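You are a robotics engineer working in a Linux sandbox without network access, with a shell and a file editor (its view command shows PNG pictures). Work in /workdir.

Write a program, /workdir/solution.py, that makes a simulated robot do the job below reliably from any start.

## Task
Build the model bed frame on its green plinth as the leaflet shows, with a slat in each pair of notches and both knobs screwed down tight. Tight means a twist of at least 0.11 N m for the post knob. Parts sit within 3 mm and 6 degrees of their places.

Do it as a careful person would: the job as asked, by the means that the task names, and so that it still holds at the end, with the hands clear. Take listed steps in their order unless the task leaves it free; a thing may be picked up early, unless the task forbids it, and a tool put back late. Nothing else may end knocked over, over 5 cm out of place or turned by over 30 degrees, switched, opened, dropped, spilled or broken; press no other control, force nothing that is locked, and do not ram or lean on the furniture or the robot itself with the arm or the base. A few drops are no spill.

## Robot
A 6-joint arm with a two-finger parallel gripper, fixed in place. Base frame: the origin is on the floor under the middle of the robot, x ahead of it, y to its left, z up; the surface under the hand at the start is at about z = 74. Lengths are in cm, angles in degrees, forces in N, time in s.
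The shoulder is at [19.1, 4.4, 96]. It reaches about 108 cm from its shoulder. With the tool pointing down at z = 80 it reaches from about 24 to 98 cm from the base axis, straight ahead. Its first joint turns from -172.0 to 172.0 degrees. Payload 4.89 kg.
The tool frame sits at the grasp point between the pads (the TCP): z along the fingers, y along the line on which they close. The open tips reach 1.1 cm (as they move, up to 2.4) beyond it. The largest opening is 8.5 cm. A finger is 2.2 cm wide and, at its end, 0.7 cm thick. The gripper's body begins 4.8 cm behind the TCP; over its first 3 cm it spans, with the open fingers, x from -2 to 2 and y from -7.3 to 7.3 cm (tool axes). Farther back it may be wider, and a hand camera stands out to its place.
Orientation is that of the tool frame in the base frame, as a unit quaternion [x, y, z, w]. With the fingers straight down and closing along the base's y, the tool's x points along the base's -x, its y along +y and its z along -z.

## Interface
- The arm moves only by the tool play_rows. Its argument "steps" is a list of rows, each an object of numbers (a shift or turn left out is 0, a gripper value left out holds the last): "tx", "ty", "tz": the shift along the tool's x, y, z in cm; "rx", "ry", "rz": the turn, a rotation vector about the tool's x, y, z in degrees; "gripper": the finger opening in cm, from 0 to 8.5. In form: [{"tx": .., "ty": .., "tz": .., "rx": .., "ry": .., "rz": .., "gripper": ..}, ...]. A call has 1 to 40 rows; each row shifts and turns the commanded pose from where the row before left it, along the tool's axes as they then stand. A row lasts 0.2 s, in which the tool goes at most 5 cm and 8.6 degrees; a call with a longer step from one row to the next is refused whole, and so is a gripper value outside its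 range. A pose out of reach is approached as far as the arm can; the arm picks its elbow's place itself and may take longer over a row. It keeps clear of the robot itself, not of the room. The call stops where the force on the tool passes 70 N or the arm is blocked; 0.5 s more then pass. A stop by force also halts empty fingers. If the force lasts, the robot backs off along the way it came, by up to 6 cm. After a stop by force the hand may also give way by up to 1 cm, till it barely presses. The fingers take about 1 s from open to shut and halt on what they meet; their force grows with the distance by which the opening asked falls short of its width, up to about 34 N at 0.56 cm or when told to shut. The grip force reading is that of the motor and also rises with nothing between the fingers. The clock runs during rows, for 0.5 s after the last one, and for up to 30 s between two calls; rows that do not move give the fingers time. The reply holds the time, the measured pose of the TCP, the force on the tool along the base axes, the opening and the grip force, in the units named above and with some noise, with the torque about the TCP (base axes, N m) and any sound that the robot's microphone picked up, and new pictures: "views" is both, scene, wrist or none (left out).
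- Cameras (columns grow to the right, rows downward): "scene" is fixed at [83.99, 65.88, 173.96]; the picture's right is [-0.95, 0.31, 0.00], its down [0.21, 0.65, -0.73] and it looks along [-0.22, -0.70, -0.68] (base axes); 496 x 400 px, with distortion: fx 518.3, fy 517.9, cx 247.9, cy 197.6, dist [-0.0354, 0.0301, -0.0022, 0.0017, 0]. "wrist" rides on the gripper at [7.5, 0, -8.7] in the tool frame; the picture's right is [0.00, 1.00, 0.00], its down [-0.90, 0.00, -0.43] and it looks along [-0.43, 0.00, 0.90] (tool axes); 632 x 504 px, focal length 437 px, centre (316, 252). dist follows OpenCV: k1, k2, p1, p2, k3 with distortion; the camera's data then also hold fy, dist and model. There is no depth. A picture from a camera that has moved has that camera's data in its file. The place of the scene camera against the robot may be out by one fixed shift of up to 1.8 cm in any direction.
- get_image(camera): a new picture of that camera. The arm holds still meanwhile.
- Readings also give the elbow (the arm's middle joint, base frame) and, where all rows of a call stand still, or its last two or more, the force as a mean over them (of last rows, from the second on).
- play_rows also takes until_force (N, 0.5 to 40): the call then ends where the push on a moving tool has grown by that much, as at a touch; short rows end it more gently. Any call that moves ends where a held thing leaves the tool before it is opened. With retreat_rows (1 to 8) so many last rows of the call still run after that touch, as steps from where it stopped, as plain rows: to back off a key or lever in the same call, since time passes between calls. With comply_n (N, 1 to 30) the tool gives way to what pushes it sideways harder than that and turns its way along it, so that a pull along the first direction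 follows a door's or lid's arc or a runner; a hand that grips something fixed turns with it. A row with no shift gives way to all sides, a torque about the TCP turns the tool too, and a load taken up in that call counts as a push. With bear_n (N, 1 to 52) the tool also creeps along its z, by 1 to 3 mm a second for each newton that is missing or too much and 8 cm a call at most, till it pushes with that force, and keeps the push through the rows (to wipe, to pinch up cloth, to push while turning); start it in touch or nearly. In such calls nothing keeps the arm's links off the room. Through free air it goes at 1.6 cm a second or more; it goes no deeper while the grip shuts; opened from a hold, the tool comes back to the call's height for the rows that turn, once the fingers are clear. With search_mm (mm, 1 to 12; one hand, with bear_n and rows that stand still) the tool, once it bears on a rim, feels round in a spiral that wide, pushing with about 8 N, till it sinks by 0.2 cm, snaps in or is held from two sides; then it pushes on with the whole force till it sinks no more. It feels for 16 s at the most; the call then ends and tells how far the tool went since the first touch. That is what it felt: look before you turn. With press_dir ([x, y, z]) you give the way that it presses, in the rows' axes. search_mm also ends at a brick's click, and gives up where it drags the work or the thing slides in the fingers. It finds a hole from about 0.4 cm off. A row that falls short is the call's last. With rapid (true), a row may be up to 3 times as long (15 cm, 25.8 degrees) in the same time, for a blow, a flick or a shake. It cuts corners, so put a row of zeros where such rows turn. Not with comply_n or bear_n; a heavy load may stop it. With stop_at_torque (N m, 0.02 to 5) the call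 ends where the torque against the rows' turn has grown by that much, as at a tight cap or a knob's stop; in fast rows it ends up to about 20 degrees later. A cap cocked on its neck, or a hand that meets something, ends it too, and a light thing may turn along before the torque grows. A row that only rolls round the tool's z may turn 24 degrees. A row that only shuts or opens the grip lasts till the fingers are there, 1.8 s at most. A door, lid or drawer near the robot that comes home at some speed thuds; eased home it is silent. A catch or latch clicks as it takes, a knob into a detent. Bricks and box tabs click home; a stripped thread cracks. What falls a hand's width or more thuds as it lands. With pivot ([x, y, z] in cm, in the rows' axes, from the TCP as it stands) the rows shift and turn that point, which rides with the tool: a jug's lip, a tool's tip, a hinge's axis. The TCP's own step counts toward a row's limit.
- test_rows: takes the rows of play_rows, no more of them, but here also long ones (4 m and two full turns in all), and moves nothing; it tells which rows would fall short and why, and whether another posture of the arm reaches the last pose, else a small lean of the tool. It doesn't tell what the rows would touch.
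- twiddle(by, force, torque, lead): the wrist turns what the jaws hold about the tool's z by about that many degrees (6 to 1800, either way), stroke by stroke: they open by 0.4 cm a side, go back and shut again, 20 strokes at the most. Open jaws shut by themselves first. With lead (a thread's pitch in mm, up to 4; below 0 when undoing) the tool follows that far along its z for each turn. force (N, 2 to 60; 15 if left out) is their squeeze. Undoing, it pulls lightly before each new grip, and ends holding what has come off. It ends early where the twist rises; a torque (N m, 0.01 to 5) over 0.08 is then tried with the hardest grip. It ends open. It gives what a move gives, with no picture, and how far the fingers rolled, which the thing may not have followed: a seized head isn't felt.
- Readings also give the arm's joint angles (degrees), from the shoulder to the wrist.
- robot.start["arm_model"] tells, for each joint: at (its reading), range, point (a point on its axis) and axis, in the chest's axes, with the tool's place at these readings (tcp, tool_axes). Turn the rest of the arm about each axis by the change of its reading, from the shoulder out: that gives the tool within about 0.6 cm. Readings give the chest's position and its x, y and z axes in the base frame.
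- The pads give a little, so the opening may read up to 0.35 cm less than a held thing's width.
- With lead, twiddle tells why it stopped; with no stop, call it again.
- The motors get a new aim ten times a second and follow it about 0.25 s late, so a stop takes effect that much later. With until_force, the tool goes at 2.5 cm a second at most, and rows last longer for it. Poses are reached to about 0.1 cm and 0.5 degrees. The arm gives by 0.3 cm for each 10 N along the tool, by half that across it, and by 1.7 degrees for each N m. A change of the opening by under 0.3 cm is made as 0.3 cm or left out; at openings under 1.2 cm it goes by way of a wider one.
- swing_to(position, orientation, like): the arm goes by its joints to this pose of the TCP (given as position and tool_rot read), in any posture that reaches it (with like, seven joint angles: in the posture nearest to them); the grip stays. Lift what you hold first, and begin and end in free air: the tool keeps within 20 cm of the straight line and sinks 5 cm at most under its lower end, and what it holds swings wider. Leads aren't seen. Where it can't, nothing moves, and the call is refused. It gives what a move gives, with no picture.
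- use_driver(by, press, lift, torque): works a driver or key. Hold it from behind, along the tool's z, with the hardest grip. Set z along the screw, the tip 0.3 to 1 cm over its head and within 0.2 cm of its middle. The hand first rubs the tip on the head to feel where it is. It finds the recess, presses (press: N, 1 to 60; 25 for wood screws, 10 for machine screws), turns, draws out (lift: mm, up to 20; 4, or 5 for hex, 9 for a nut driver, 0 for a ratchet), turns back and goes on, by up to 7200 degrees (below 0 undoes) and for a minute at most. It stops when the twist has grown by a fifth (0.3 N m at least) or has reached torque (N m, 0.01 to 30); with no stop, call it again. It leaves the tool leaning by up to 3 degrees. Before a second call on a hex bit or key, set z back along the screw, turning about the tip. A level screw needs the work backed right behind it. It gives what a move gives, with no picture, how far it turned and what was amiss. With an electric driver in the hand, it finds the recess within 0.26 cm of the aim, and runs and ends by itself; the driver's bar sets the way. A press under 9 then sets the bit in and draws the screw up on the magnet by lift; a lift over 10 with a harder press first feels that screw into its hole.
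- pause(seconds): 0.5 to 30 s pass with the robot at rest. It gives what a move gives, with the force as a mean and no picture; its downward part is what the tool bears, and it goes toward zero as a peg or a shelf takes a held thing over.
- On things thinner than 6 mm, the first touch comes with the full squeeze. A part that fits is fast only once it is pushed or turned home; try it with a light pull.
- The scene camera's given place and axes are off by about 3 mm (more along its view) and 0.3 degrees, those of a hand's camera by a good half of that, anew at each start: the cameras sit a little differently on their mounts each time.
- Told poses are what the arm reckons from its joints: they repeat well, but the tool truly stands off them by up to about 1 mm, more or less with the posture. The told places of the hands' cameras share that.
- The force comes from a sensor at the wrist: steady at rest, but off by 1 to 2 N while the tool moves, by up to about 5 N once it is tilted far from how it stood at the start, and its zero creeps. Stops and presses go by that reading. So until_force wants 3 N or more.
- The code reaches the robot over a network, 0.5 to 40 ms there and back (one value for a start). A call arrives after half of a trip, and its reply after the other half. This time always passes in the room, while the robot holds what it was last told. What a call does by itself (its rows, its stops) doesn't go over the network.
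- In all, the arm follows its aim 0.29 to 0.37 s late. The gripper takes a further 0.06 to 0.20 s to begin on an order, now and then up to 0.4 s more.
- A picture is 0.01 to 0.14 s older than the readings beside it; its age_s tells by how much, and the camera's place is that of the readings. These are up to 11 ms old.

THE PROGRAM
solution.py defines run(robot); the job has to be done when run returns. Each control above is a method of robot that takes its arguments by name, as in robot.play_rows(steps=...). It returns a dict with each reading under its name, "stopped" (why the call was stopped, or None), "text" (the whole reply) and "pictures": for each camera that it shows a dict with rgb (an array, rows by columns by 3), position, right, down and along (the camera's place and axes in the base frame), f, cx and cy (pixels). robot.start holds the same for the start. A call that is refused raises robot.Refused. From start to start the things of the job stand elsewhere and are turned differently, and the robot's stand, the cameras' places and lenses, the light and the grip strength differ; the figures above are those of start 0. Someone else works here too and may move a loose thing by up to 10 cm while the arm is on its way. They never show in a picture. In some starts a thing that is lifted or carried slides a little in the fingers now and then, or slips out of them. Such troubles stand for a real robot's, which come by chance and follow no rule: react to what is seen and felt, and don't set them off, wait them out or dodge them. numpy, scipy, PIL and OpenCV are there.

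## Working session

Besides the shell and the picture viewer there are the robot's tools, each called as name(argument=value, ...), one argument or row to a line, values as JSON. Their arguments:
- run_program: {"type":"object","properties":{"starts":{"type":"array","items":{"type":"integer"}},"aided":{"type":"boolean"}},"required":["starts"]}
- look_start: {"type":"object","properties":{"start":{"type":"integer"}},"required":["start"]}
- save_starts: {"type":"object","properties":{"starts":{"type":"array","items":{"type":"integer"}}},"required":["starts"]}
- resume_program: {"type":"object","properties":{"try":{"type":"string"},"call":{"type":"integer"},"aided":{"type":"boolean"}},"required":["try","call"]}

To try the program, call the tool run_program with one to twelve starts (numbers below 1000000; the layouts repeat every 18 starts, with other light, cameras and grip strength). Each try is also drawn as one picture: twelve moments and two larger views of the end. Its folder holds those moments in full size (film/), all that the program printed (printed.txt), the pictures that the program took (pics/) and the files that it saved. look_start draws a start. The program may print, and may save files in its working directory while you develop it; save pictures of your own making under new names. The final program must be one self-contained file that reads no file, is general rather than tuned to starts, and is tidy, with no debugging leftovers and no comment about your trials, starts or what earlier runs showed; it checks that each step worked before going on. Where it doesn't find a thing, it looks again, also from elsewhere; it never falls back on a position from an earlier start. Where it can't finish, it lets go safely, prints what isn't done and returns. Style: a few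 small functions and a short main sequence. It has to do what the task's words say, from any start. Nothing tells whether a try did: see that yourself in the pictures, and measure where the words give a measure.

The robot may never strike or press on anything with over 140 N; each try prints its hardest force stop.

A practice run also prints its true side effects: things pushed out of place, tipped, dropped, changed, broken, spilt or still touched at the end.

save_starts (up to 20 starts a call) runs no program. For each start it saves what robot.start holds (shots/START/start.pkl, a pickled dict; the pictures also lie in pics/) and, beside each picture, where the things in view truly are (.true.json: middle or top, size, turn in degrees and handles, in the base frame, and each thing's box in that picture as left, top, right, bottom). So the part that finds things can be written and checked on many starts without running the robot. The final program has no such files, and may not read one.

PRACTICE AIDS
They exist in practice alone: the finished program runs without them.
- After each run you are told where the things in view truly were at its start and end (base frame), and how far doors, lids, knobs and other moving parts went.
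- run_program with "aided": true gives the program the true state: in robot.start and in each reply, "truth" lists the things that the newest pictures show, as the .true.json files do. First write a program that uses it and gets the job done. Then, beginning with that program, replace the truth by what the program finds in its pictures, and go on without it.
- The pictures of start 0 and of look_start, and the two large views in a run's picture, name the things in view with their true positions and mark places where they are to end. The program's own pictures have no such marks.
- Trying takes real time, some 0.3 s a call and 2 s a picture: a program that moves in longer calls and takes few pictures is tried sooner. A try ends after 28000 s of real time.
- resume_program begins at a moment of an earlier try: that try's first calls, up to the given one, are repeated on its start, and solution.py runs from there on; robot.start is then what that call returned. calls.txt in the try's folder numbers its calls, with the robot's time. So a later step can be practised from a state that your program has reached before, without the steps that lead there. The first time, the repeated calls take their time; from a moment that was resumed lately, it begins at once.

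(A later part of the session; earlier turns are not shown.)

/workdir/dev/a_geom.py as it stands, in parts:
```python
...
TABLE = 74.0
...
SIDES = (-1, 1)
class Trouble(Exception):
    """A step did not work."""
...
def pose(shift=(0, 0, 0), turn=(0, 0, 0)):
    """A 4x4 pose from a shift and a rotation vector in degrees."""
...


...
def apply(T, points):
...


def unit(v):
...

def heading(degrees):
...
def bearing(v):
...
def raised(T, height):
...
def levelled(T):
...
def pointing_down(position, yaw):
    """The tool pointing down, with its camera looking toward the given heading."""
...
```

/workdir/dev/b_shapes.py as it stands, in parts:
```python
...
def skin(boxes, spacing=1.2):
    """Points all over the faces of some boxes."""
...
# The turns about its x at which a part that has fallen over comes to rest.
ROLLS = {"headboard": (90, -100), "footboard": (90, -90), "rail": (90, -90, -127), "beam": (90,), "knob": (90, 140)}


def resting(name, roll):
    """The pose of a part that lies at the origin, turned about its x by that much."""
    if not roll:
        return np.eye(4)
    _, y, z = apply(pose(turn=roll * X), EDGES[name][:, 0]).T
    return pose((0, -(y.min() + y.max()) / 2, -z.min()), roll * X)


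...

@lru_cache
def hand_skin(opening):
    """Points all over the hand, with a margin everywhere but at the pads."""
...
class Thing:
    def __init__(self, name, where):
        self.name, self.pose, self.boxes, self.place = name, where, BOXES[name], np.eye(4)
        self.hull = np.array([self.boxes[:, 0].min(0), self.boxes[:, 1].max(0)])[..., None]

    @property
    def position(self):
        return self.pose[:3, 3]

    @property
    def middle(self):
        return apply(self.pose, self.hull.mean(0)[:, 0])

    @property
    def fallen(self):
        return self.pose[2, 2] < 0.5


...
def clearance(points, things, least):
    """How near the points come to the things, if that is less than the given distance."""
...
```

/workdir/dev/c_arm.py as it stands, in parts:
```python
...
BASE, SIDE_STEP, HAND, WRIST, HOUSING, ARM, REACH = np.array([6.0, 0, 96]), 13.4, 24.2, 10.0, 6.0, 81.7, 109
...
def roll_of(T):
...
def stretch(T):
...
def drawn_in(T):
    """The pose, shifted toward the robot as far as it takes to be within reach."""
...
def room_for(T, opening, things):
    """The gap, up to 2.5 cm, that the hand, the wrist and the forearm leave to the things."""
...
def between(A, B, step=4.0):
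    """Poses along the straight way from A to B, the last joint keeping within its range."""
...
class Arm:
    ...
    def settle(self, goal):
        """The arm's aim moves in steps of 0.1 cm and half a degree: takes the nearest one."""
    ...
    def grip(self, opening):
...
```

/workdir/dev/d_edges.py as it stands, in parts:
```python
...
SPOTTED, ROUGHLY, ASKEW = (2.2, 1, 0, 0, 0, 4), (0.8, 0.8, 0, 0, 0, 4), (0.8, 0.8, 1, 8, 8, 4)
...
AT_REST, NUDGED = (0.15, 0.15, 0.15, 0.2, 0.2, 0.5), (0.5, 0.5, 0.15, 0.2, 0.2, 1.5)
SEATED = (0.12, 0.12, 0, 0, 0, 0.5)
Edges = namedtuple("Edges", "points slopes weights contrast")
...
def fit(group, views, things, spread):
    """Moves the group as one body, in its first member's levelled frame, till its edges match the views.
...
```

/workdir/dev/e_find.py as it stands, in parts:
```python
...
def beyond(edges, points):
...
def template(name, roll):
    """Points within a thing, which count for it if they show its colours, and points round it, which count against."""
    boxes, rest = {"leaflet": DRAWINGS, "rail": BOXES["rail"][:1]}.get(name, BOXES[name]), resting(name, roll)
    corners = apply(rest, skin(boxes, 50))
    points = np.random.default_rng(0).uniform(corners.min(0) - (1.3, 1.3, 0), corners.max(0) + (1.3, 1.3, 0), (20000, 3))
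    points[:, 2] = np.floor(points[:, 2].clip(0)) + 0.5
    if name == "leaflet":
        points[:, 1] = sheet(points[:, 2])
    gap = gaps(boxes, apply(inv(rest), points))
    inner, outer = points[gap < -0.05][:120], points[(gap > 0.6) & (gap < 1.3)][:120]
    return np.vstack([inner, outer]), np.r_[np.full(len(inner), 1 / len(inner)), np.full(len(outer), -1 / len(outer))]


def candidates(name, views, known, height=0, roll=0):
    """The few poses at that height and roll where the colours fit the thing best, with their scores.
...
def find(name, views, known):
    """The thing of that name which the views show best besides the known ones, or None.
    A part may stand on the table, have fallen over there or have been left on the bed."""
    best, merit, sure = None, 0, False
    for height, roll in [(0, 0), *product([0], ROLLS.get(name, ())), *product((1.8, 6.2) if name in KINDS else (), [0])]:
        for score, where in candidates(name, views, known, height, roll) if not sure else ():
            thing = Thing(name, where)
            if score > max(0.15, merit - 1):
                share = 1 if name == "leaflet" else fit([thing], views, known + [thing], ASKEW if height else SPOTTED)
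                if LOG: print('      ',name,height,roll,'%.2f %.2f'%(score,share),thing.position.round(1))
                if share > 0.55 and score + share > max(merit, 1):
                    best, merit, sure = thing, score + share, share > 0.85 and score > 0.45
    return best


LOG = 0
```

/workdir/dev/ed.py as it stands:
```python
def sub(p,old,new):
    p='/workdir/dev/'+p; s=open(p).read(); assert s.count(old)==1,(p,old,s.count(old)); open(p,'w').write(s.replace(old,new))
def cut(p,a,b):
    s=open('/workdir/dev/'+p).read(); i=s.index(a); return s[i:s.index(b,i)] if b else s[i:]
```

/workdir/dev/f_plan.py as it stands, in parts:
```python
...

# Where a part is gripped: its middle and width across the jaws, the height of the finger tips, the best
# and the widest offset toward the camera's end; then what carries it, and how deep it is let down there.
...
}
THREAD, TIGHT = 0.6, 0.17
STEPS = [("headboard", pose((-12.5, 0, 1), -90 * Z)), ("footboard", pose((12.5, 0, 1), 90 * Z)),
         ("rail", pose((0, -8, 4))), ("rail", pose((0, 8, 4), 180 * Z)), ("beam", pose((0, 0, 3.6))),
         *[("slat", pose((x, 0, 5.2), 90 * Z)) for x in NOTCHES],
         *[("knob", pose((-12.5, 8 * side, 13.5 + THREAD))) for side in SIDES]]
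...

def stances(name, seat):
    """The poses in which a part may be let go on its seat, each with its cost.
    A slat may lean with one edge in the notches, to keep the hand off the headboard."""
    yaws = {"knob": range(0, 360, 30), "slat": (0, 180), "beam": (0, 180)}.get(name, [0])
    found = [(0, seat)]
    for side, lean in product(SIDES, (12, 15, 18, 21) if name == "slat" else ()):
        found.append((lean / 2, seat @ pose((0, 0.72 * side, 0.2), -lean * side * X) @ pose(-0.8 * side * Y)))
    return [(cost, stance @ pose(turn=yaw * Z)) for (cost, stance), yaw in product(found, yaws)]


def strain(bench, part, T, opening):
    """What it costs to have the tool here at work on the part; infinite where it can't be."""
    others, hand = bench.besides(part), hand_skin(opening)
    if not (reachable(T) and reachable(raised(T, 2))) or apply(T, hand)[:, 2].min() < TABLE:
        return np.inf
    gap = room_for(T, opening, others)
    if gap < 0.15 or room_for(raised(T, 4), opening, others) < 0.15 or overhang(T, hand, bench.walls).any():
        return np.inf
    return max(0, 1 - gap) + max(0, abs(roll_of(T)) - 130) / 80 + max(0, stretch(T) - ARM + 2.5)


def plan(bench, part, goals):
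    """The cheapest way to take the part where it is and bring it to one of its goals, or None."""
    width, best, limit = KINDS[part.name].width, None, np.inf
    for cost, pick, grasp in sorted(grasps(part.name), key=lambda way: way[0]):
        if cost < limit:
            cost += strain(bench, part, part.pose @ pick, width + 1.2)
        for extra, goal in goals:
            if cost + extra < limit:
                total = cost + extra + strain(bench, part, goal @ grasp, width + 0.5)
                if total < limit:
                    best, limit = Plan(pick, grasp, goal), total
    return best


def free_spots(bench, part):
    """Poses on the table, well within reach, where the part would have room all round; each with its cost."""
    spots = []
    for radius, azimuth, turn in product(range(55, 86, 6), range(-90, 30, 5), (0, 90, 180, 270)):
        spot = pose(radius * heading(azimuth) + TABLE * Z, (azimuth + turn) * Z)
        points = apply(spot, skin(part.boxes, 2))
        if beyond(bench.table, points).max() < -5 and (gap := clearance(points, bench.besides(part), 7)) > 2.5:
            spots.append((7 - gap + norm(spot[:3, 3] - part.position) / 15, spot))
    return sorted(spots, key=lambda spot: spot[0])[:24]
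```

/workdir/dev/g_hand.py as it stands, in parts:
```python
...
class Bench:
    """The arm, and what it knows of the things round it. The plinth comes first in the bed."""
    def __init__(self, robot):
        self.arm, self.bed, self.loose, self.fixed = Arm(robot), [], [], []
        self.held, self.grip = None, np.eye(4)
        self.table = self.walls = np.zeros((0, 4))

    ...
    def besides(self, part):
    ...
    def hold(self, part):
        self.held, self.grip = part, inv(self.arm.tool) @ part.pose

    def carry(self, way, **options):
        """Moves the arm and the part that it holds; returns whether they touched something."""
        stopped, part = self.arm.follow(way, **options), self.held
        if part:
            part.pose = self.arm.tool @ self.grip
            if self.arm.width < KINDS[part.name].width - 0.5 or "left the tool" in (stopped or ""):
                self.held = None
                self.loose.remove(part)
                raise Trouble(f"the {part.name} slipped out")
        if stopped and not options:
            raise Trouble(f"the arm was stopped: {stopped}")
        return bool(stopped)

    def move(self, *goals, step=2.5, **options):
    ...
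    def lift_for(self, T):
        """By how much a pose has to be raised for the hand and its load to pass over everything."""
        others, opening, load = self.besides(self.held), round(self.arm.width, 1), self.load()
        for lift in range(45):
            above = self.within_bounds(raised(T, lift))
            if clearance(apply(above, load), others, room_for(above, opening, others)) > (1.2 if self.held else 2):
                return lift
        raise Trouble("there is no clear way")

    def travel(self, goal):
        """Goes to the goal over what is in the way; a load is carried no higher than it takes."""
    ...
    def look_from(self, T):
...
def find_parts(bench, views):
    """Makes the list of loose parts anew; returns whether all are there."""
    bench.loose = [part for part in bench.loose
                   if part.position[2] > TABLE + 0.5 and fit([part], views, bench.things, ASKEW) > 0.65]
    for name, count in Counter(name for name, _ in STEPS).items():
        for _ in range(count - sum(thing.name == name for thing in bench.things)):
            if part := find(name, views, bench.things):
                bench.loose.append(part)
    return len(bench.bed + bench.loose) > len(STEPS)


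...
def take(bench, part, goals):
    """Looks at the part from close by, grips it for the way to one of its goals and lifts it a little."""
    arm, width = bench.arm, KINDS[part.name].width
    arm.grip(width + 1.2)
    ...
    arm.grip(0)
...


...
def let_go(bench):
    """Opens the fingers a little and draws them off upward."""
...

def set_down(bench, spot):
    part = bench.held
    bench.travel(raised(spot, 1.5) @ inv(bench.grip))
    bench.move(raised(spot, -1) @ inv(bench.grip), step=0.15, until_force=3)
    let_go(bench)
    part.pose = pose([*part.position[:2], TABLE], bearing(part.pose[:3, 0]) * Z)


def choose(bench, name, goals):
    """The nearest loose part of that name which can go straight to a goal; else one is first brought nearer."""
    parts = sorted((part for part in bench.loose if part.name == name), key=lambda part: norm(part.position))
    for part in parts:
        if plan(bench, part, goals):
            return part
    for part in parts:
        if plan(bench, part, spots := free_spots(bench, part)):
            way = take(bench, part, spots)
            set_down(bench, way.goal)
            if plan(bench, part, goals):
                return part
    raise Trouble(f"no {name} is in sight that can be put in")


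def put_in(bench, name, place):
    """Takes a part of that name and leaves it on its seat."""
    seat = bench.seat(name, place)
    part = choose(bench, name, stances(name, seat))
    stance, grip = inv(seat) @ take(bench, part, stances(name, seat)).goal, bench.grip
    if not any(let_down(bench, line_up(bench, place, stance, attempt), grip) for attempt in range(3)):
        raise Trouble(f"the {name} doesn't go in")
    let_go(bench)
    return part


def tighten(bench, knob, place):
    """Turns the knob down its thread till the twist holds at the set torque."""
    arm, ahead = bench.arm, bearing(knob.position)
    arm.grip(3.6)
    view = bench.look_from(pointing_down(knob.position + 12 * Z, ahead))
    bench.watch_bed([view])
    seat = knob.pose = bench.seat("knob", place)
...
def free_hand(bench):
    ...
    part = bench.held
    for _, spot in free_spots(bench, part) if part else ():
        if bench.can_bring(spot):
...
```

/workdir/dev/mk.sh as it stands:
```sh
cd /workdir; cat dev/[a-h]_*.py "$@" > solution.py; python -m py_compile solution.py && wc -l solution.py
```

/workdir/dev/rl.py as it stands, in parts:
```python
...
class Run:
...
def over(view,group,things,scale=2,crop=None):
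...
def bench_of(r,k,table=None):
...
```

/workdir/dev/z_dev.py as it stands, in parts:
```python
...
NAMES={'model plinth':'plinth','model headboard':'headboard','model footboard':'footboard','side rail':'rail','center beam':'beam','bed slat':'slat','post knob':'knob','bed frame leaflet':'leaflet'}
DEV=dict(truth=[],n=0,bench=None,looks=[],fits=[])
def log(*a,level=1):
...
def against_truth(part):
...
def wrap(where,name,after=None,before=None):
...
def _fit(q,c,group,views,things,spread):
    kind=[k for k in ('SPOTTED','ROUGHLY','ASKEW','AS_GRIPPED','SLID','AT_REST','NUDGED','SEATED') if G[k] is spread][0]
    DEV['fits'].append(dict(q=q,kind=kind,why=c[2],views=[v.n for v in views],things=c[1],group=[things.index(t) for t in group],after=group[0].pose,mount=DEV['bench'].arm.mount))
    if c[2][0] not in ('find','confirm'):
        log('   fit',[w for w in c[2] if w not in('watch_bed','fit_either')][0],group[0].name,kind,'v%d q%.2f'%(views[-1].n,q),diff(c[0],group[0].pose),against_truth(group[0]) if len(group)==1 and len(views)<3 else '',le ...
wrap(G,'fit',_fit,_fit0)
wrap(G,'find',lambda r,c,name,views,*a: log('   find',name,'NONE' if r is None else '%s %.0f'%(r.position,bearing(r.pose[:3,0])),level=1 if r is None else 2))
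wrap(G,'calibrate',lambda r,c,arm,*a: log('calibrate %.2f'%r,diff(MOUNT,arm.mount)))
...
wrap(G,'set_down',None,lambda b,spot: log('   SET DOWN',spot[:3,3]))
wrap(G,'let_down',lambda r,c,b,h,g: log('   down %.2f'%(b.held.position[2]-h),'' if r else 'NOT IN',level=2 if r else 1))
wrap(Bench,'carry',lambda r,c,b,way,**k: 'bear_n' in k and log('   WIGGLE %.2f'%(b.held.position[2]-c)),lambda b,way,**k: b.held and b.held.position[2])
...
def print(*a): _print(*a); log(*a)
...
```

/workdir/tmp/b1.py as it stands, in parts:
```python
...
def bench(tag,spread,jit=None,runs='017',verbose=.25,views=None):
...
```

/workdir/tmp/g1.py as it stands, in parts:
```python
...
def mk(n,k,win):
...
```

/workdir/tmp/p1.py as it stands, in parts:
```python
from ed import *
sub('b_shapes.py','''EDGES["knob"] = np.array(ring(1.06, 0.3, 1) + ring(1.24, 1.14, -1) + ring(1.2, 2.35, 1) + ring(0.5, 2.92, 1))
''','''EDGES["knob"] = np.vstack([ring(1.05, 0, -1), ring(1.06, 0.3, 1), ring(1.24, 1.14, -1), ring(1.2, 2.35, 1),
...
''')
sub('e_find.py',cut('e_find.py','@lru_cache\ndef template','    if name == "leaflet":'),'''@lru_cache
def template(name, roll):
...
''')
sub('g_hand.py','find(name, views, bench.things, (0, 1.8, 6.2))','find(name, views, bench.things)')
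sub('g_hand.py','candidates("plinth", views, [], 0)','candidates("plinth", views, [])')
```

```bash
cd /workdir && cp -r dev dev_ctx5 && cat > tmp/e1.py <<'E'
import sys; sys.path.insert(0,'/workdir/dev')
from ed import *
# shapes
sub('b_shapes.py','''ROLLS = {"headboard": (90, -100), "footboard": (90, -90), "rail": (90, -90, -127), "beam": (90,), "knob": (90, 140)}
''','''ROLLS = {"headboard": (90, -100), "footboard": (90, -90), "rail": (90, -90, -127), "beam": (90,), "slat": (90,),
         "knob": (90, 140)}
''')
sub('b_shapes.py','''def resting(name, roll):''','''@lru_cache
def resting(name, roll):''')
sub('b_shapes.py','''[..., None]

    @property
    def position''','''[..., None]
        self.doubtful = False

    @property
    def position''')
sub('b_shapes.py','''    @property
    def fallen(self):
        return self.pose[2, 2] < 0.5
''','''    @property
    def roll(self):
        return max((0, *ROLLS[self.name]), key=lambda roll: resting(self.name, roll)[2, :3] @ self.pose[2, :3])
''')
# find
sub('e_find.py','''    points = np.random.default_rng(0).uniform(corners.min(0) - (1.3, 1.3, 0), corners.max(0) + (1.3, 1.3, 0), (20000, 3))
''','''    low, high = corners.min(0) - (1.3, 1.3, 0), corners.max(0) + (1.3, 1.3, 0)
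    points = np.random.default_rng(0).uniform(low, high, (20000, 3))
''')
sub('e_find.py',cut('e_find.py','    best, merit, sure = None',None),'''    best, merit, sure = None, 0, False
    others = [(0, roll) for roll in ROLLS[name]] + [(1.8, 0), (6.2, 0)] if name in KINDS else []
    for height, roll in [(0, 0)] + others:
        for score, where in candidates(name, views, known, height, roll) if not sure else ():
            thing = Thing(name, where)
            if score > max(0.15, merit - 1):
                share = 1 if name == "leaflet" else fit([thing], views, known + [thing], ASKEW if height else SPOTTED)
                if share > 0.45 and score + share > max(merit, 1):
                    best, merit, sure = thing, score + share, share > 0.78 and score > 0.45
    return best


''')
sub('d_edges.py','SEATED = (0.12, 0.12, 0, 0, 0, 0.5)','SEATED, TOPPLED = (0.12, 0.12, 0, 0, 0, 0.5), (1.2, 1.2, 0, 0, 0, 8)')
sub('z_dev.py',"'SEATED')","'SEATED','TOPPLED')")
# planning
sub('f_plan.py',cut('f_plan.py','# Where a part is gripped','THREAD, TIGHT'),'''# Where a part is gripped: its middle, its width across the jaws upright and fallen, the height of the finger tips,
# the best and the widest offset toward the camera's end; then what carries it, and how deep it is let down there.
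Kind = namedtuple("Kind", "middle widths tips offset span carrier depth")
KINDS = {
    "headboard": Kind(0, (0.8, 2.0), 9.0, 3, 5, "plinth", 0.8),
    "footboard": Kind(0, (0.8, 2.0), 3.9, 3, 5, "plinth", 0.8),
    "rail": Kind(0.45, (1.7, 3.0), 0.4, 0, 9, "board", 4.2),
    "beam": Kind(0, (1.2, 1.6), 0.3, 4.5, 7.5, "board", 4.2),
    "slat": Kind(0, (1.6, 0.9), 0.2, 1, 6.5, "rail", 1.8),
    "knob": Kind(0, (2.5, 2.5), 0.9, 0, 0, "headboard", 0.5),
}
# Where the jaws can close along a fallen part's x, and how far the tips may go beyond that point.
HANDLES = {"headboard": ([(-8, 0, 12.5), (8, 0, 12.5)], 0), "footboard": ([(-8, 0, 7.2), (8, 0, 7.2)], 0.2),
           "knob": ([(0, 0, 1.75)], 0.4)}
''')
sub('f_plan.py',cut('f_plan.py','@lru_cache\ndef grasps','def stances'),'''def width_of(part):
    return KINDS[part.name].widths[bool(part.roll)]


@lru_cache
def grasps(name, roll):
    """Ways to hold a part: the cost, and the tool's pose in the part's frame before and after the jaws shut.
    The two differ where the hand leans across a tall part, which the pads then turn in line with them."""
    kind, found = KINDS[name], []
    if roll and name in HANDLES:
        points, depth = HANDLES[name]
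        picks = [pose(point, turn * X) @ pointing_down((2.4 - depth) * Z, yaw)
                 for point, turn, yaw in product(points, range(-135, 136, 9), (-90, 90))]
        return [(0, pick, pick) for pick in picks]
    offsets = [x for x in kind.offset + 1.5 * np.arange(-8, 8) if abs(x) <= kind.span]
    yaws = range(0, 360, 30 if name == "knob" else 180)
    leans = [0] if roll or name in ("knob", "slat") else (0, -7, 7, -14, 14)
    for yaw, offset, tilt, lean in product(yaws, offsets, range(-42, 43, 6), leans):
        height = kind.tips + np.radians(1.1 * abs(tilt) + (kind.widths[0] / 2 + 0.8) * abs(lean))
        tips = inv(resting(name, roll)) @ pose((0, 0 if roll else kind.middle, height))
        hand = pointing_down(0 * Z, yaw) @ pose(offset * X, tilt * Y) @ pose(-2.4 * Z)
        cost = abs(tilt) / 8 + abs(offset - kind.offset) / 2 + abs(lean) / 1.5
        found.append((cost, tips @ pose(turn=lean * X) @ hand, tips @ hand))
    return found


''')
sub('f_plan.py','''    return max(0, 1 - gap) + max(0, abs(roll_of(T)) - 130) / 80 + max(0, stretch(T) - ARM + 2.5)
''','''    return np.clip([1 - gap, (abs(roll_of(T)) - 130) / 80, stretch(T) - ARM + 2.5, 20 * T[2, 2] + 14.5], 0, None).sum()
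''')
sub('f_plan.py','''    width, best, limit = KINDS[part.name].width, None, np.inf
    for cost, pick, grasp in sorted(grasps(part.name), key=lambda way: way[0]):''','''    width, best, limit = width_of(part), None, np.inf
    for cost, pick, grasp in sorted(grasps(part.name, part.roll), key=lambda way: way[0]):''')
sub('f_plan.py',cut('f_plan.py','def free_spots',None),'''def free_spots(bench, part, roll):
    """Poses on the table, well within reach, where the part would have room all round; each with its cost."""
    spots, outline = [], skin(part.boxes, 2)
    for radius, azimuth, turn in product(range(55, 86, 6), range(-90, 30, 5), (0, 90, 180, 270)):
        spot = pose(radius * heading(azimuth) + TABLE * Z, (azimuth + turn) * Z) @ resting(part.name, roll)
        points = apply(spot, outline)
        if beyond(bench.table, points).max() < -5 and (gap := clearance(points, bench.besides(part), 7)) > 2.5:
            spots.append((7 - gap + norm(spot[:3, 3] - part.position) / 15 + abs(roll) / 6, spot))
    return sorted(spots, key=lambda spot: spot[0])[:48]


def tipping_strokes(part):
    """Ways to roll a fallen bar onto its foot: finger tips press on the foot's upper edge and draw it over."""
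    toward = np.sign(part.roll) * levelled(part.pose)[:3, 1]
    ridge = max(apply(part.pose, skin(part.boxes, 50) * (0, 1, 1)), key=lambda point: point @ (Z + 0.1 * toward))
    return [(pointing_down(ridge + 0.8 * toward + 2.4 * Z, bearing(side * toward)), (ridge[2] - TABLE) * toward)
            for side in SIDES]


def drawing_strokes(part):
    """Ways to draw a bar toward the robot with the finger tips on its nearer end."""
    length, _, height = part.boxes[0, 1]
    end = min((apply(part.pose, np.array([end * (length - 1.2), 0, height])) for end in SIDES), key=norm)
    ahead = bearing(end - BASE)
    return [(pointing_down(end, ahead) @ pose(turn=-tilt * Y) @ pose((-1.1, 0, -2.4)), -8 * heading(ahead + turn))
            for turn, tilt in product((0, 30, -30, 60, -60), range(6, 49, 6))]


def clear_stroke(bench, part, strokes):
    """The first of the strokes that the arm can make, with room for the part to follow; or None."""
    for start, shift in strokes:
        path = np.vstack([apply(part.pose, skin(part.boxes)) + share * shift for share in np.linspace(0.2, 1.2, 6)])
        if (strain(bench, part, start, 0) + strain(bench, part, pose(shift) @ start, 0) < np.inf
                and clearance(path, bench.besides(part), 1) > 0.2):
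            return start, shift
    return None


''')
# bench
sub('g_hand.py','self.held, self.grip = None, np.eye(4)','self.held, self.grip, self.held_width = None, np.eye(4), 0')
sub('g_hand.py','self.held, self.grip = part, inv(self.arm.tool) @ part.pose','self.held, self.grip, self.held_width = part, inv(self.arm.tool) @ part.pose, self.arm.width')
sub('g_hand.py','self.arm.width < KINDS[part.name].width - 0.5','self.arm.width < self.held_width - 0.4')
sub('g_hand.py','''            if clearance(apply(above, load), others, room_for(above, opening, others)) > (1.2 if self.held else 2):
                return lift
''','''            points = apply(above, load)
            gap = min(clearance(points, others, room_for(above, opening, others)), points[:, 2].min() - TABLE + 0.5)
            if gap > (1.2 if self.held else 2):
                return lift
''')
sub('g_hand.py','''                bench.loose.append(part)
    return len''','''                bench.loose.append(part)
                part.doubtful = part.position[2] < TABLE + 0.5 and name == due or part.roll
    return len''')
sub('g_hand.py','''returns whether all are there."""
''','''returns whether all are there. Those now due may have been dropped."""
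    due = STEPS[len(bench.bed) - 1][0]
''')
sub('g_hand.py','arm, width = bench.arm, KINDS[part.name].width','arm, width = bench.arm, width_of(part)')
sub('g_hand.py',cut('g_hand.py','def set_down','def put_in'),'''def set_down(bench, spot):
    part = bench.held
    bench.travel(raised(spot, 1.5) @ inv(bench.grip))
    bench.move(raised(spot, -1) @ inv(bench.grip), step=0.15, until_force=3)
    let_go(bench)
    part.pose, part.doubtful = spot, True


def examine(bench, part):
    """Looks at a part on the table from three sides for the way it lies."""
    middle, along, results = part.middle, bearing(part.pose[:3, 0]), []
    bench.arm.grip(8.5)
    views = [bench.look_from(pointing_down(middle + 13 * Z, bearing(middle - BASE) + turn)) for turn in (-70, 0, 70)]
    for roll, turn in product((0, *ROLLS[part.name]), range(0, 360, 15 if part.name == "knob" else 180)):
        part.pose = pose(TABLE * Z, (along + turn) * Z) @ resting(part.name, roll)
        part.pose = pose((middle - part.middle) * (1, 1, 0)) @ part.pose
        results.append((fit([part], views, bench.things, TOPPLED) - 0.03 * bool(roll), part.pose))
    share, part.pose = max(results, key=lambda result: result[0])
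    part.doubtful = False
    if share < 0.55:
        raise Trouble(f"the {part.name} isn't where it was")


def stroke(bench, part, start, shift):
    """Presses the shut finger tips on the part and draws them along."""
    arm, part.doubtful = bench.arm, True
    arm.grip(0)
    bench.travel(raised(start, 1.5))
    arm.settle(raised(start, 1.5))
    if bench.move(raised(arm.tool, -2), step=0.15, until_force=3):
        bench.move(pose(shift) @ arm.tool, step=norm(shift) / 18, bear_n=4, press_dir=list(-arm.tool[2, :3]))
    bench.move(*(drawn_in(pose(0.5 * unit(shift) + height * Z) @ arm.tool) for height in (0.5, 6)))


def rearrange(bench, part):
    """Takes one step toward having the part upright and within easy reach; returns whether there was one."""
    bar = part.name not in HANDLES
    if bar and part.roll and (way := clear_stroke(bench, part, tipping_strokes(part))):
        stroke(bench, part, *way)
    elif plan(bench, part, spots := [spot for roll in {0, part.roll, min(part.roll, 90)}
                                     for spot in free_spots(bench, part, roll)]):
        set_down(bench, take(bench, part, spots).goal)
    elif bar and not part.roll and (way := clear_stroke(bench, part, drawing_strokes(part))):
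        stroke(bench, part, *way)
    else:
        return False
    return True


def choose(bench, name, goals):
    """A loose part of that name, made ready to go straight to one of the goals. The handiest comes first."""
    for part in sorted((part for part in bench.loose if part.name == name),
                       key=lambda part: (bool(part.roll) or not plan(bench, part, goals), norm(part.position))):
        for _ in range(6):
            if part.doubtful:
                examine(bench, part)
            if not part.roll and plan(bench, part, goals):
                return part
            if not rearrange(bench, part):
                break
    raise Trouble(f"no {name} is in sight that can be put in")


''')
sub('g_hand.py','free_spots(bench, part) if part else ()','free_spots(bench, part, part.roll) if part else ()')
sub('z_dev.py',"wrap(G,'let_down'","""wrap(G,'examine',lambda r,c,b,p: log('   examine',p.name,'roll',p.roll,p.middle,'%.0f'%bearing(p.pose[:3,0]),against_truth(p),{k:round(max(f['q'] for f in DEV['fits'][c:] if Thing(p.name,f['after']).roll==k),2) for k in (0,*ROLLS[p.name])}),lambda b,p: len(DEV['fits']))
wrap(G,'stroke',None,lambda b,p,s,d: log('   STROKE',s[:3,3],'tilt %.0f'%np.degrees(np.arccos(-s[2,2])),d))
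wrap(G,'let_down'""")
sub('z_dev.py',"not in ('find','confirm')","not in ('find','confirm','examine')")
sub('z_dev.py',"'%s %.0f'%(r.position,bearing(r.pose[:3,0]))","'%s %.0f %s'%(r.position,bearing(r.pose[:3,0]),name in ROLLS and r.roll)")
E
./py tmp/e1.py; sh dev/mk.sh dev/z_dev.py; awk 'length>120{print FILENAME": "FNR}' dev/[a-h]_*.py; grep -n "" runs/023_start81/calls.txt | sed -n '1,3p'; awk '$0 ~ / 31[0-9]\.| 30[0-9]\./' runs/023_start81/calls.txt | head; echo; awk '$0 ~ / 112[0-9]\./' runs/023_start75/calls.txt | head; echo;  awk '$0 ~ / 72[0-9]\./' runs/023_start77/calls.txt | head
```

```text
1205 solution.py
1:1 1.6 s play_rows
2:2 3.3 s play_rows
3:3 5.9 s play_rows
106 300.2 s play_rows
107 301.7 s play_rows
108 301.7 s get_image
109 305.1 s play_rows
110 305.1 s get_image
111 309.1 s play_rows
112 309.1 s get_image
113 312.4 s play_rows
114 312.4 s get_image

370 1122.7 s play_rows
371 1122.7 s get_image
372 1126.6 s play_rows

281 726.9 s play_rows
282 726.9 s get_image
283 729.8 s play_rows
```

```bash
cd /workdir && cat > dev/scen.py <<'E'
# usage: scen.py RUN TIME STEPS [extra.py] : build a solution that restores the bench as of sim time TIME and does STEPS more steps
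from rl import *
import subprocess
run,t,n=sys.argv[1],float(sys.argv[2]),int(sys.argv[3])
r=Run(run); k=max(k for k,f in enumerate(r.fits) if r.looks[f['views'][-1]]['time']<=t and f['why'][0]!='find')
b=bench_of(r,k)
st=lambda L:[(t.name,t.pose.tolist(),t.place.tolist()) for t in L]
src=f'''
STATE={dict(bed=st(b.bed),fixed=st(b.fixed),loose=st(b.loose),table=b.table.tolist(),walls=b.walls.tolist(),mount=r.arm.mount.tolist())!r}
def _restore(b):
    for k in ('bed','fixed','loose'):
        for n,p,pl in STATE[k]:
            t=Thing(n,np.array(p)); t.place=np.array(pl); getattr(b,k).append(t)
    b.table,b.walls,b.arm.mount=(np.array(STATE[k]) for k in ('table','walls','mount'))
_b0=Bench.__init__
def _b1(b,robot): _b0(b,robot); _restore(b)
Bench.__init__=_b1
_survey=survey; FIRST=[1]
def scenario(b): return False
def survey(b,turn):
    if FIRST and FIRST.pop() and scenario(b): return
    _survey(b,turn)
_confirm=confirm; LEFT=[{n}]
class Done(BaseException): pass
def confirm(*a):
    _confirm(*a); LEFT[0]-=1
    if not LEFT[0]: raise Done
_fh=free_hand; TRIES=[4]
def free_hand(b):
    TRIES[0]-=1
    if TRIES[0]<0: raise Done
    _fh(b)
_run2=run
def run(robot):
    with suppress(Done): _run2(robot)
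'''
open('/workdir/tmp/y_state.py','w').write(src)
print(len(b.bed),len(b.loose),subprocess.run(['sh','dev/mk.sh','dev/z_dev.py','tmp/y_state.py',*sys.argv[4:]],capture_output=True,text=True,cwd='/workdir'))
E
cat py; awk '$2>232 && $2<245' runs/023_start81/calls.txt; ./py dev/scen.py 023_start81 235 1
```

```text
#!/bin/sh
OMP_NUM_THREADS=1 PYTHONPATH=/workdir/dev:$PYTHONPATH exec python "$@"
83 232.7 s play_rows
84 233.8 s play_rows
85 235.6 s play_rows
86 236.9 s play_rows
87 238.6 s play_rows
88 243.2 s play_rows
3 11 CompletedProcess(args=['sh', 'dev/mk.sh', 'dev/z_dev.py', 'tmp/y_state.py'], returncode=0, stdout='1233 solution.py\n', stderr='')
```

resume_program(
  try="023_start81",
  call=85,
  aided=true,
)

```text
start 81: the program crashed; ended at 381 s after 42 calls; force stops 0; side effects: none; picture: runs/024_start81/film.png
truly, at the start (base frame, cm): model plinth middle [66.7, -30.6, 74.9], turned 42.0 degrees; model headboard middle [92.6, -7.5, 80.8], turned -132.0 degrees; model footboard middle [54.0, -49.5, 77.6], turned 48.0 degrees; side rail middle [101.5, 2.6, 75.5], turned 94.0 degrees; side rail middle [85.8, -16.5, 75.5], turned -47.0 degrees; center beam middle [61.4, -11.4, 74.8], turned -142.0 degrees; bed slat middle [39.3, -39.3, 74.4], turned -167.0 degrees; bed slat middle [34.0, -59.8, 74.4], turned 49.0 degrees; bed slat middle [36.1, -52.9, 74.4], turned -120.0 degrees; bed slat middle [72.8, -46.4, 74.4], turned -56.0 degrees; bed slat middle [46.5, -76.3, 74.4], turned -140.0 degrees; bed slat middle [56.6, -61.1, 74.4], turned -137.0 degrees; post knob middle [73.8, -2.5, 75.4], turned -114.0 degrees; post knob middle [79.1, -0.4, 75.4], turned 52.0 degrees
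truly, at the end (base frame, cm): model plinth middle [66.7, -30.6, 74.9], turned 42.0 degrees; model headboard middle [58.0, -38.5, 81.8], turned 42.0 degrees; model footboard middle [75.5, -22.6, 78.6], turned -138.0 degrees; side rail middle [101.5, 2.6, 75.5], turned 94.0 degrees; side rail middle [84.9, -17.3, 74.8], turned -46.0 degrees; center beam middle [61.4, -11.4, 74.8], turned -142.0 degrees; bed slat middle [39.3, -39.3, 74.4], turned -167.0 degrees; bed slat middle [34.0, -59.8, 74.4], turned 49.0 degrees; bed slat middle [36.1, -52.9, 74.4], turned -120.0 degrees; bed slat middle [72.8, -46.4, 74.4], turned -56.0 degrees; bed slat middle [46.5, -76.3, 74.4], turned -140.0 degrees; post knob middle [73.8, -2.5, 75.4], turned -114.0 degrees; post knob middle [79.1, -0.4, 75.4], turned 52.0 degrees; bed frame leaflet middle [94.1, -56.1, 87.3], turned -134.0 degrees
Traceback (most recent call last):
  File "solution.py", line 1233, in run
    with suppress(Done): _run2(robot)
                         ~~~~~^^^^^^^
  File "solution.py", line 1203, in run
    try: _run(Spy(robot))
         ~~~~^^^^^^^^^^^^
  File "solution.py", line 1132, in run
    build(bench)
    ~~~~~^^^^^^^
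  File "solution.py", line 1116, in build
    part = there[0] if there else put_in(bench, name, place)
                                  ~~~~~~^^^^^^^^^^^^^^^^^^^^
  File "solution.py", line 1170, in g
    r=f(*a,**k)
  File "solution.py", line 1049, in put_in
    part = choose(bench, name, stances(name, seat))
  File "solution.py", line 1041, in choose
    if not rearrange(bench, part):
           ~~~~~~~~~^^^^^^^^^^^^^
  File "solution.py", line 1021, in rearrange
    stroke(bench, part, *way)
    ~~~~~~^^^^^^^^^^^^^^^^^^^
  File "solution.py", line 1170, in g
    r=f(*a,**k)
  File "solution.py", line 1013, in stroke
    bench.move(pose(shift) @ arm.tool, step=norm(shift) / 18, bear_n=4, press_dir=list(-arm.tool[2, :3]))
    ~~~~~~~~~~^^^^^^^^^^^^^^^^^^^^^^^^^^^^^^^^^^^^^^^^^^^^^^^^^^^^^^^^^^^^^^^^^^^^^^^^^^^^^^^^^^^^^^^^^^^
  File "solution.py", line 780, in move
    return self.carry(through([self.arm.tool, *goals], step), **options)
           ~~~~~~~~~~^^^^^^^^^^^^^^^^^^^^^^^^^^^^^^^^^^^^^^^^^^^^^^^^^^^
  File "solution.py", line 1171, in g
    if after: after(r,c,*a,**k)
              ~~~~~^^^^^^^^^^^^
  File "solution.py", line 1197, in <lambda>
    wrap(Bench,'carry',lambda r,c,b,way,**k: 'bear_n' in k and log('   WIGGLE %.2f'%(b.held.position[2]-c)),lambda b,way,**k: b.held and b.held.position[2])
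                                                                                     ^^^^^^^^^^^^^^^
AttributeError: 'NoneType' object has no attribute 'position'
```

```bash
cd /workdir && tail -22 runs/024_start81/log.txt | cut -c1-200; python - <<'E'
import sys; sys.path.insert(0,'/workdir/dev')
from ed import *
sub('z_dev.py',"'bear_n' in k and log","'bear_n' in k and b.held and log")
E
tail -8 runs/024_start81/calls.txt; ls runs/024_start81/film
```

```text
#  249.9    fit bed_is_there plinth ROUGHLY v0 q0.89 [ 0.11  0.02 -0.  ] [-0.   0.  -0.1] 
#  287.1    fit map_table plinth ROUGHLY v7 q0.90 [-0.06  0.02  0.  ] [ 0. -0.  0.] 
#  287.1    fit map_table plinth AT_REST v7 q0.90 [-0.   -0.   -0.01] [-0.   0.1  0. ] 
#  287.1    fit map_table plinth NUDGED v7 q0.90 [-0.   -0.   -0.01] [-0.   0.1  0. ] 
#  287.1    find leaflet [ 94.5 -57.   74. ] -136 False
#  315.3    find rail [ 85.93 -16.27  74.4 ] -46 90
#  315.3    find rail [100.97   2.84  76.12] -86 -127
#  315.3    find beam [ 61.37 -11.47  74.  ] 38 0
#  315.3    find slat [ 72.91 -46.37  74.  ] 34 0
#  315.3    find slat [ 36.3  -52.97  74.  ] 150 0
#  315.3    find slat [ 56.81 -61.16  74.  ] 133 0
#  315.3    find slat [ 46.72 -76.35  74.  ] 129 0
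#  315.3    find slat [ 34.26 -59.86  74.  ] 140 0
#  315.3    find slat [ 39.31 -39.38  74.  ] 104 0
#  315.3    find knob [79.08 -0.34 74.  ] -0 0
#  315.3    find knob [73.79 -2.43 74.  ] -0 0
   315.3 survey 3 11 [ 31.8 118.1  87.7 -46.5]
   315.3 rail
   358.9    examine rail roll 90 [ 84.82 -17.38  74.85] -46 truth [-0.   -0.05  0.03] yaw -0.2 tilt 90 {0: np.float64(0.61), 90: np.float64(0.98), -90: np.float64(0.81), -127: np.float64(0.48)}
   358.9    STROKE [ 86.47 -15.78  78.1 ] tilt 0 [1.22 1.19 0.  ]
   381.4 real 224 s cpu 43
120 358.9 s play_rows
121 358.9 s get_image
122 363.2 s play_rows
123 371.8 s play_rows
124 372.7 s play_rows
125 373.6 s play_rows
126 376.9 s play_rows
127 381.4 s play_rows
00_0s.png
01_18s.png
02_37s.png
03_57s.png
04_89s.png
05_133s.png
06_161s.png
07_185s.png
08_226s.png
09_272s.png
10_303s.png
11_381s.png
```

View /workdir/runs/024_start81/film.png

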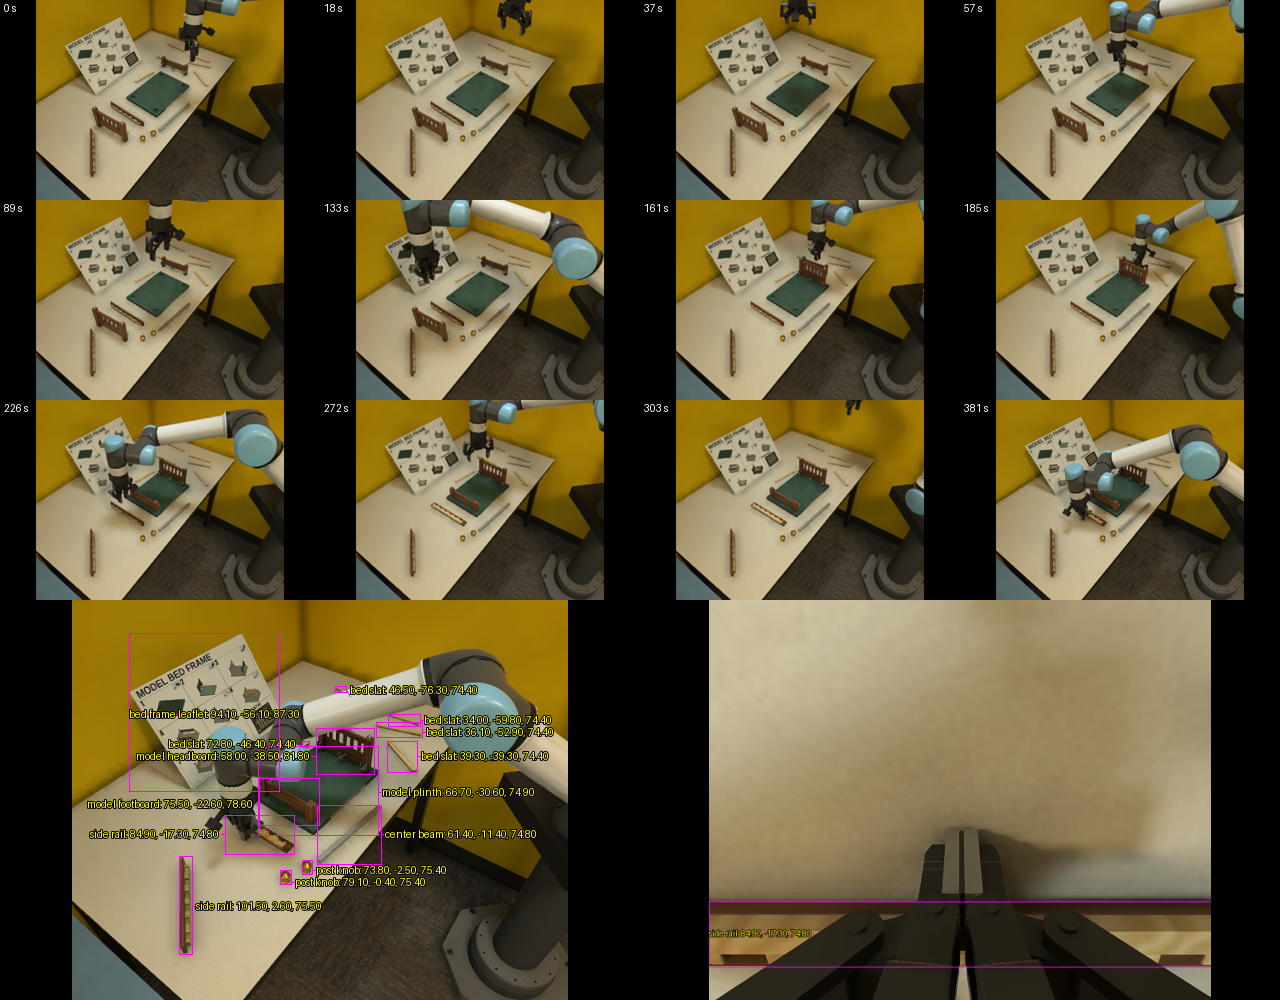

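```bash
cd /workdir && cat > tmp/x1.py <<'E'
def tr(b,name='rail'):
    o=b.arm.robot.get_image(camera='scene'); 
    t=min((t for t in o['truth'] if NAMES.get(t['name'])==name),key=lambda t:norm(t['centre']-b.arm.tool[:3,3]))
    return t
def scenario(b):
    arm=b.arm; part=min((p for p in b.loose if p.name=='rail'),key=lambda p:norm(p.position-(85,-17,74)))
    for lap,n in ((0.5,4),(0.8,4),(0.5,10)):
        t=tr(b); log(t)
        if t['tilt']<45: break
        part.pose=pose([*t['centre'][:2],74],((t['yaw']+46+90)%180-90-46)*Z)@resting('rail',90)
        start,shift=tipping_strokes(part)[0]; d=unit(shift); start=pose((0.3-lap)*d)@start
        arm.grip(0); b.travel(raised(start,1.5)); arm.settle(raised(start,1.5))
        b.move(raised(arm.tool,-2),step=.15,until_force=3)
        for k in range(6):
            t=tr(b); e=(arm.tool-start)[:3,3]
            log('lap',lap,n,'d %.2f z %.2f'%(e@d,e[2]),'F %.1f %.1f'%(arm.reply['wrist_force']@d,arm.reply['wrist_force'][2]),'tilt',t['tilt'],'c %.2f'%((t['centre']-start[:3,3])@d),t['centre'][2])
            b.move(pose(.3*d)@arm.tool,step=.1,bear_n=n,press_dir=list(-arm.tool[2,:3]))
        b.move(pose(.5*d)@raised(arm.tool,.5),raised(arm.tool,6))
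    raise Done
E
./py dev/scen.py 024_start81 359 1 tmp/x1.py 2>&1 | tail -3
```

```text
3 11 CompletedProcess(args=['sh', 'dev/mk.sh', 'dev/z_dev.py', 'tmp/y_state.py', 'tmp/x1.py'], returncode=0, stdout='1252 solution.py\n', stderr='')
```

resume_program(
  try="024_start81",
  call=122,
  aided=true,
)

```text
start 81: the program ran to its end; ended at 425 s after 56 calls; force stops 0; side effects: none; picture: runs/025_start81/film.png
truly, at the start (base frame, cm): model plinth middle [66.7, -30.6, 74.9], turned 42.0 degrees; model headboard middle [92.6, -7.5, 80.8], turned -132.0 degrees; model footboard middle [54.0, -49.5, 77.6], turned 48.0 degrees; side rail middle [101.5, 2.6, 75.5], turned 94.0 degrees; side rail middle [85.8, -16.5, 75.5], turned -47.0 degrees; center beam middle [61.4, -11.4, 74.8], turned -142.0 degrees; bed slat middle [39.3, -39.3, 74.4], turned -167.0 degrees; bed slat middle [34.0, -59.8, 74.4], turned 49.0 degrees; bed slat middle [36.1, -52.9, 74.4], turned -120.0 degrees; bed slat middle [72.8, -46.4, 74.4], turned -56.0 degrees; bed slat middle [46.5, -76.3, 74.4], turned -140.0 degrees; bed slat middle [56.6, -61.1, 74.4], turned -137.0 degrees; post knob middle [73.8, -2.5, 75.4], turned -114.0 degrees; post knob middle [79.1, -0.4, 75.4], turned 52.0 degrees
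truly, at the end (base frame, cm): model plinth middle [66.7, -30.6, 74.9], turned 42.0 degrees; model headboard middle [58.0, -38.5, 81.8], turned 42.0 degrees; model footboard middle [75.5, -22.6, 78.6], turned -138.0 degrees; side rail middle [101.5, 2.6, 75.5], turned 94.0 degrees; side rail middle [86.2, -16.1, 74.8], turned -43.0 degrees; center beam middle [61.4, -11.4, 74.8], turned -142.0 degrees; bed slat middle [39.3, -39.3, 74.4], turned -167.0 degrees; bed slat middle [34.0, -59.8, 74.4], turned 49.0 degrees; bed slat middle [36.1, -52.9, 74.4], turned -120.0 degrees; bed slat middle [72.8, -46.4, 74.4], turned -56.0 degrees; bed slat middle [56.6, -61.1, 74.4], turned -137.0 degrees; post knob middle [73.8, -2.5, 75.4], turned -114.0 degrees; post knob middle [79.1, -0.4, 75.4], turned 52.0 degrees; bed frame leaflet middle [94.1, -56.1, 87.3], turned -134.0 degrees
```

```bash
cd /workdir && cat runs/025_start81/log.txt | cut -c1-200
```

```text
   366.2 {'name': 'side rail', 'centre': [84.8, -17.4, 74.8], 'size': [22.8, 1.7, 3.0], 'yaw': -46.0, 'tilt': 90, 'foot_top_z': [74.0, 75.7]}
   381.5 lap 0.5 4 d 0.01 z -0.03 F -0.4 0.4 tilt 90 c -2.10 74.8
   383.1 lap 0.5 4 d 0.30 z -0.03 F -1.8 3.4 tilt 89 c -1.82 74.9
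   384.6 lap 0.5 4 d 0.50 z -0.03 F -1.8 5.4 tilt 89 c -1.68 74.9
   386.1 lap 0.5 4 d 0.92 z -0.00 F -1.5 4.2 tilt 81 c -1.32 75.0
   387.7 lap 0.5 4 d 1.20 z -0.00 F -0.4 5.9 tilt 72 c -1.11 75.2
   389.2 lap 0.5 4 d 1.52 z -0.04 F 0.2 3.3 tilt 61 c -0.90 75.4
   392.2 {'name': 'side rail', 'centre': [85.2, -17.0, 74.8], 'size': [22.8, 1.7, 3.0], 'yaw': -45.0, 'tilt': 90, 'foot_top_z': [74.0, 75.7]}
   398.5 lap 0.8 4 d -0.00 z -0.03 F -0.5 -0.1 tilt 90 c -1.80 74.8
   399.8 lap 0.8 4 d 0.22 z -0.02 F -2.2 5.5 tilt 90 c -1.66 74.8
   401.2 lap 0.8 4 d 0.55 z -0.04 F -2.2 4.9 tilt 90 c -1.31 74.8
   402.5 lap 0.8 4 d 0.88 z -0.05 F -2.0 3.6 tilt 90 c -0.95 74.8
   403.8 lap 0.8 4 d 1.17 z -0.03 F -1.8 4.0 tilt 90 c -0.67 74.8
   405.2 lap 0.8 4 d 1.46 z -0.03 F -1.6 3.3 tilt 90 c -0.39 74.8
   408.0 {'name': 'side rail', 'centre': [86.5, -15.7, 74.8], 'size': [22.8, 1.7, 3.0], 'yaw': -45.0, 'tilt': 90, 'foot_top_z': [74.0, 75.7]}
   415.1 lap 0.5 10 d -0.03 z -0.03 F 0.1 0.6 tilt 90 c -2.10 74.8
   416.4 lap 0.5 10 d 0.16 z -0.05 F -3.0 10.5 tilt 89 c -1.89 74.9
   417.8 lap 0.5 10 d 0.51 z 0.01 F -2.1 10.9 tilt 81 c -1.68 75.0
   419.1 lap 0.5 10 d 0.89 z -0.00 F 0.7 9.5 tilt 68 c -1.46 75.3
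   420.4 lap 0.5 10 d 1.13 z -0.62 F -0.1 -0.8 tilt 84 c -2.81 75.0
   421.8 lap 0.5 10 d 1.41 z -1.72 F -2.8 4.6 tilt 90 c -2.59 74.8
   424.6 real 81 s cpu 1
```

```bash
cd /workdir && cat > tmp/x1.py <<'E'
def tr(b,name='rail'):
    o=b.arm.robot.get_image(camera='scene'); 
    return min((t for t in o['truth'] if NAMES.get(t['name'])==name),key=lambda t:norm(t['centre']-b.arm.tool[:3,3]))
def show(b,start,d,tag):
    t=tr(b); arm=b.arm; e=(arm.tool-start)[:3,3]
    log(tag,'d %.2f z %.2f'%(e@d,e[2]),'F %.1f %.1f'%(arm.reply['wrist_force']@d,arm.reply['wrist_force'][2]),'tilt',t['tilt'],'c %.2f'%((t['centre']-start[:3,3])@d),t['centre'][2])
def scenario(b):
    arm=b.arm; part=min((p for p in b.loose if p.name=='rail'),key=lambda p:norm(p.position-(85,-17,74)))
    for lap,n,mode in ((0.45,8,'pos'),(0.45,8,'bear'),(0.45,4,'long')):
        t=tr(b); log(t)
        if t['tilt']<45:
            # push it over again
            c=np.array([*t['centre'][:2],74+2.5+2.4]); arm.grip(0)
            T=pointing_down(c+2.5*d,bearing(d)); b.travel(raised(T,4)); b.move(T,step=1); b.move(pose(-4.2*d)@T,step=.2); b.move(raised(arm.tool,6))
            t=tr(b); log('pushed',t)
        part.pose=pose([*t['centre'][:2],74],((t['yaw']+46+90)%180-90-46)*Z)@resting('rail',90)
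        start,shift=tipping_strokes(part)[0]; d=unit(shift); start=pose((0.3-lap)*d)@start
        arm.grip(0); b.travel(raised(start,1.5)); arm.settle(raised(start,1.5))
        b.move(raised(arm.tool,-2),step=.15,until_force=3)
        down=list(-arm.tool[2,:3])
        b.carry([arm.tool]*4+between(arm.tool,pose(.8*d)@arm.tool,.1),bear_n=n,press_dir=down); show(b,start,d,mode)
        if mode=='pos':
            T=arm.tool
            for f,z in ((.3,.1),(.6,.05),(.85,-.1),(1.05,-.35),(1.2,-.65),(1.3,-1)):
                b.move(pose(f*d+z*Z)@T,step=.1); show(b,start,d,mode)
        else:
            for k in range(6):
                b.move(pose(.25*d)@arm.tool,step=.1,bear_n=2 if mode=='bear' else 4,press_dir=down); show(b,start,d,mode)
        b.move(pose(.5*d)@arm.tool,pose(.5*d)@raised(arm.tool,6)); show(b,start,d,'end')
    raise Done
E
./py dev/scen.py 024_start81 359 1 tmp/x1.py 2>&1 | tail -3
```

```text
3 11 CompletedProcess(args=['sh', 'dev/mk.sh', 'dev/z_dev.py', 'tmp/y_state.py', 'tmp/x1.py'], returncode=0, stdout='1263 solution.py\n', stderr='')
```

resume_program(
  try="024_start81",
  call=122,
  aided=true,
)

```text
start 81: the program ran to its end; ended at 433 s after 64 calls; force stops 0; side effects: none; picture: runs/026_start81/film.png
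truly, at the start (base frame, cm): model plinth middle [66.7, -30.6, 74.9], turned 42.0 degrees; model headboard middle [92.6, -7.5, 80.8], turned -132.0 degrees; model footboard middle [54.0, -49.5, 77.6], turned 48.0 degrees; side rail middle [101.5, 2.6, 75.5], turned 94.0 degrees; side rail middle [85.8, -16.5, 75.5], turned -47.0 degrees; center beam middle [61.4, -11.4, 74.8], turned -142.0 degrees; bed slat middle [39.3, -39.3, 74.4], turned -167.0 degrees; bed slat middle [34.0, -59.8, 74.4], turned 49.0 degrees; bed slat middle [36.1, -52.9, 74.4], turned -120.0 degrees; bed slat middle [72.8, -46.4, 74.4], turned -56.0 degrees; bed slat middle [46.5, -76.3, 74.4], turned -140.0 degrees; bed slat middle [56.6, -61.1, 74.4], turned -137.0 degrees; post knob middle [73.8, -2.5, 75.4], turned -114.0 degrees; post knob middle [79.1, -0.4, 75.4], turned 52.0 degrees
truly, at the end (base frame, cm): model plinth middle [66.7, -30.6, 74.9], turned 42.0 degrees; model headboard middle [58.0, -38.5, 81.8], turned 42.0 degrees; model footboard middle [75.5, -22.6, 78.6], turned -138.0 degrees; side rail middle [101.5, 2.6, 75.5], turned 94.0 degrees; side rail middle [84.2, -18.1, 74.8], turned -43.0 degrees; center beam middle [61.4, -11.4, 74.8], turned -142.0 degrees; bed slat middle [39.3, -39.3, 74.4], turned -167.0 degrees; bed slat middle [34.0, -59.8, 74.4], turned 49.0 degrees; bed slat middle [36.1, -52.9, 74.4], turned -120.0 degrees; bed slat middle [72.8, -46.4, 74.4], turned -56.0 degrees; bed slat middle [56.6, -61.1, 74.4], turned -137.0 degrees; post knob middle [73.8, -2.5, 75.4], turned -114.0 degrees; post knob middle [79.1, -0.4, 75.4], turned 52.0 degrees; bed frame leaflet middle [94.1, -56.1, 87.3], turned -134.0 degrees
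```

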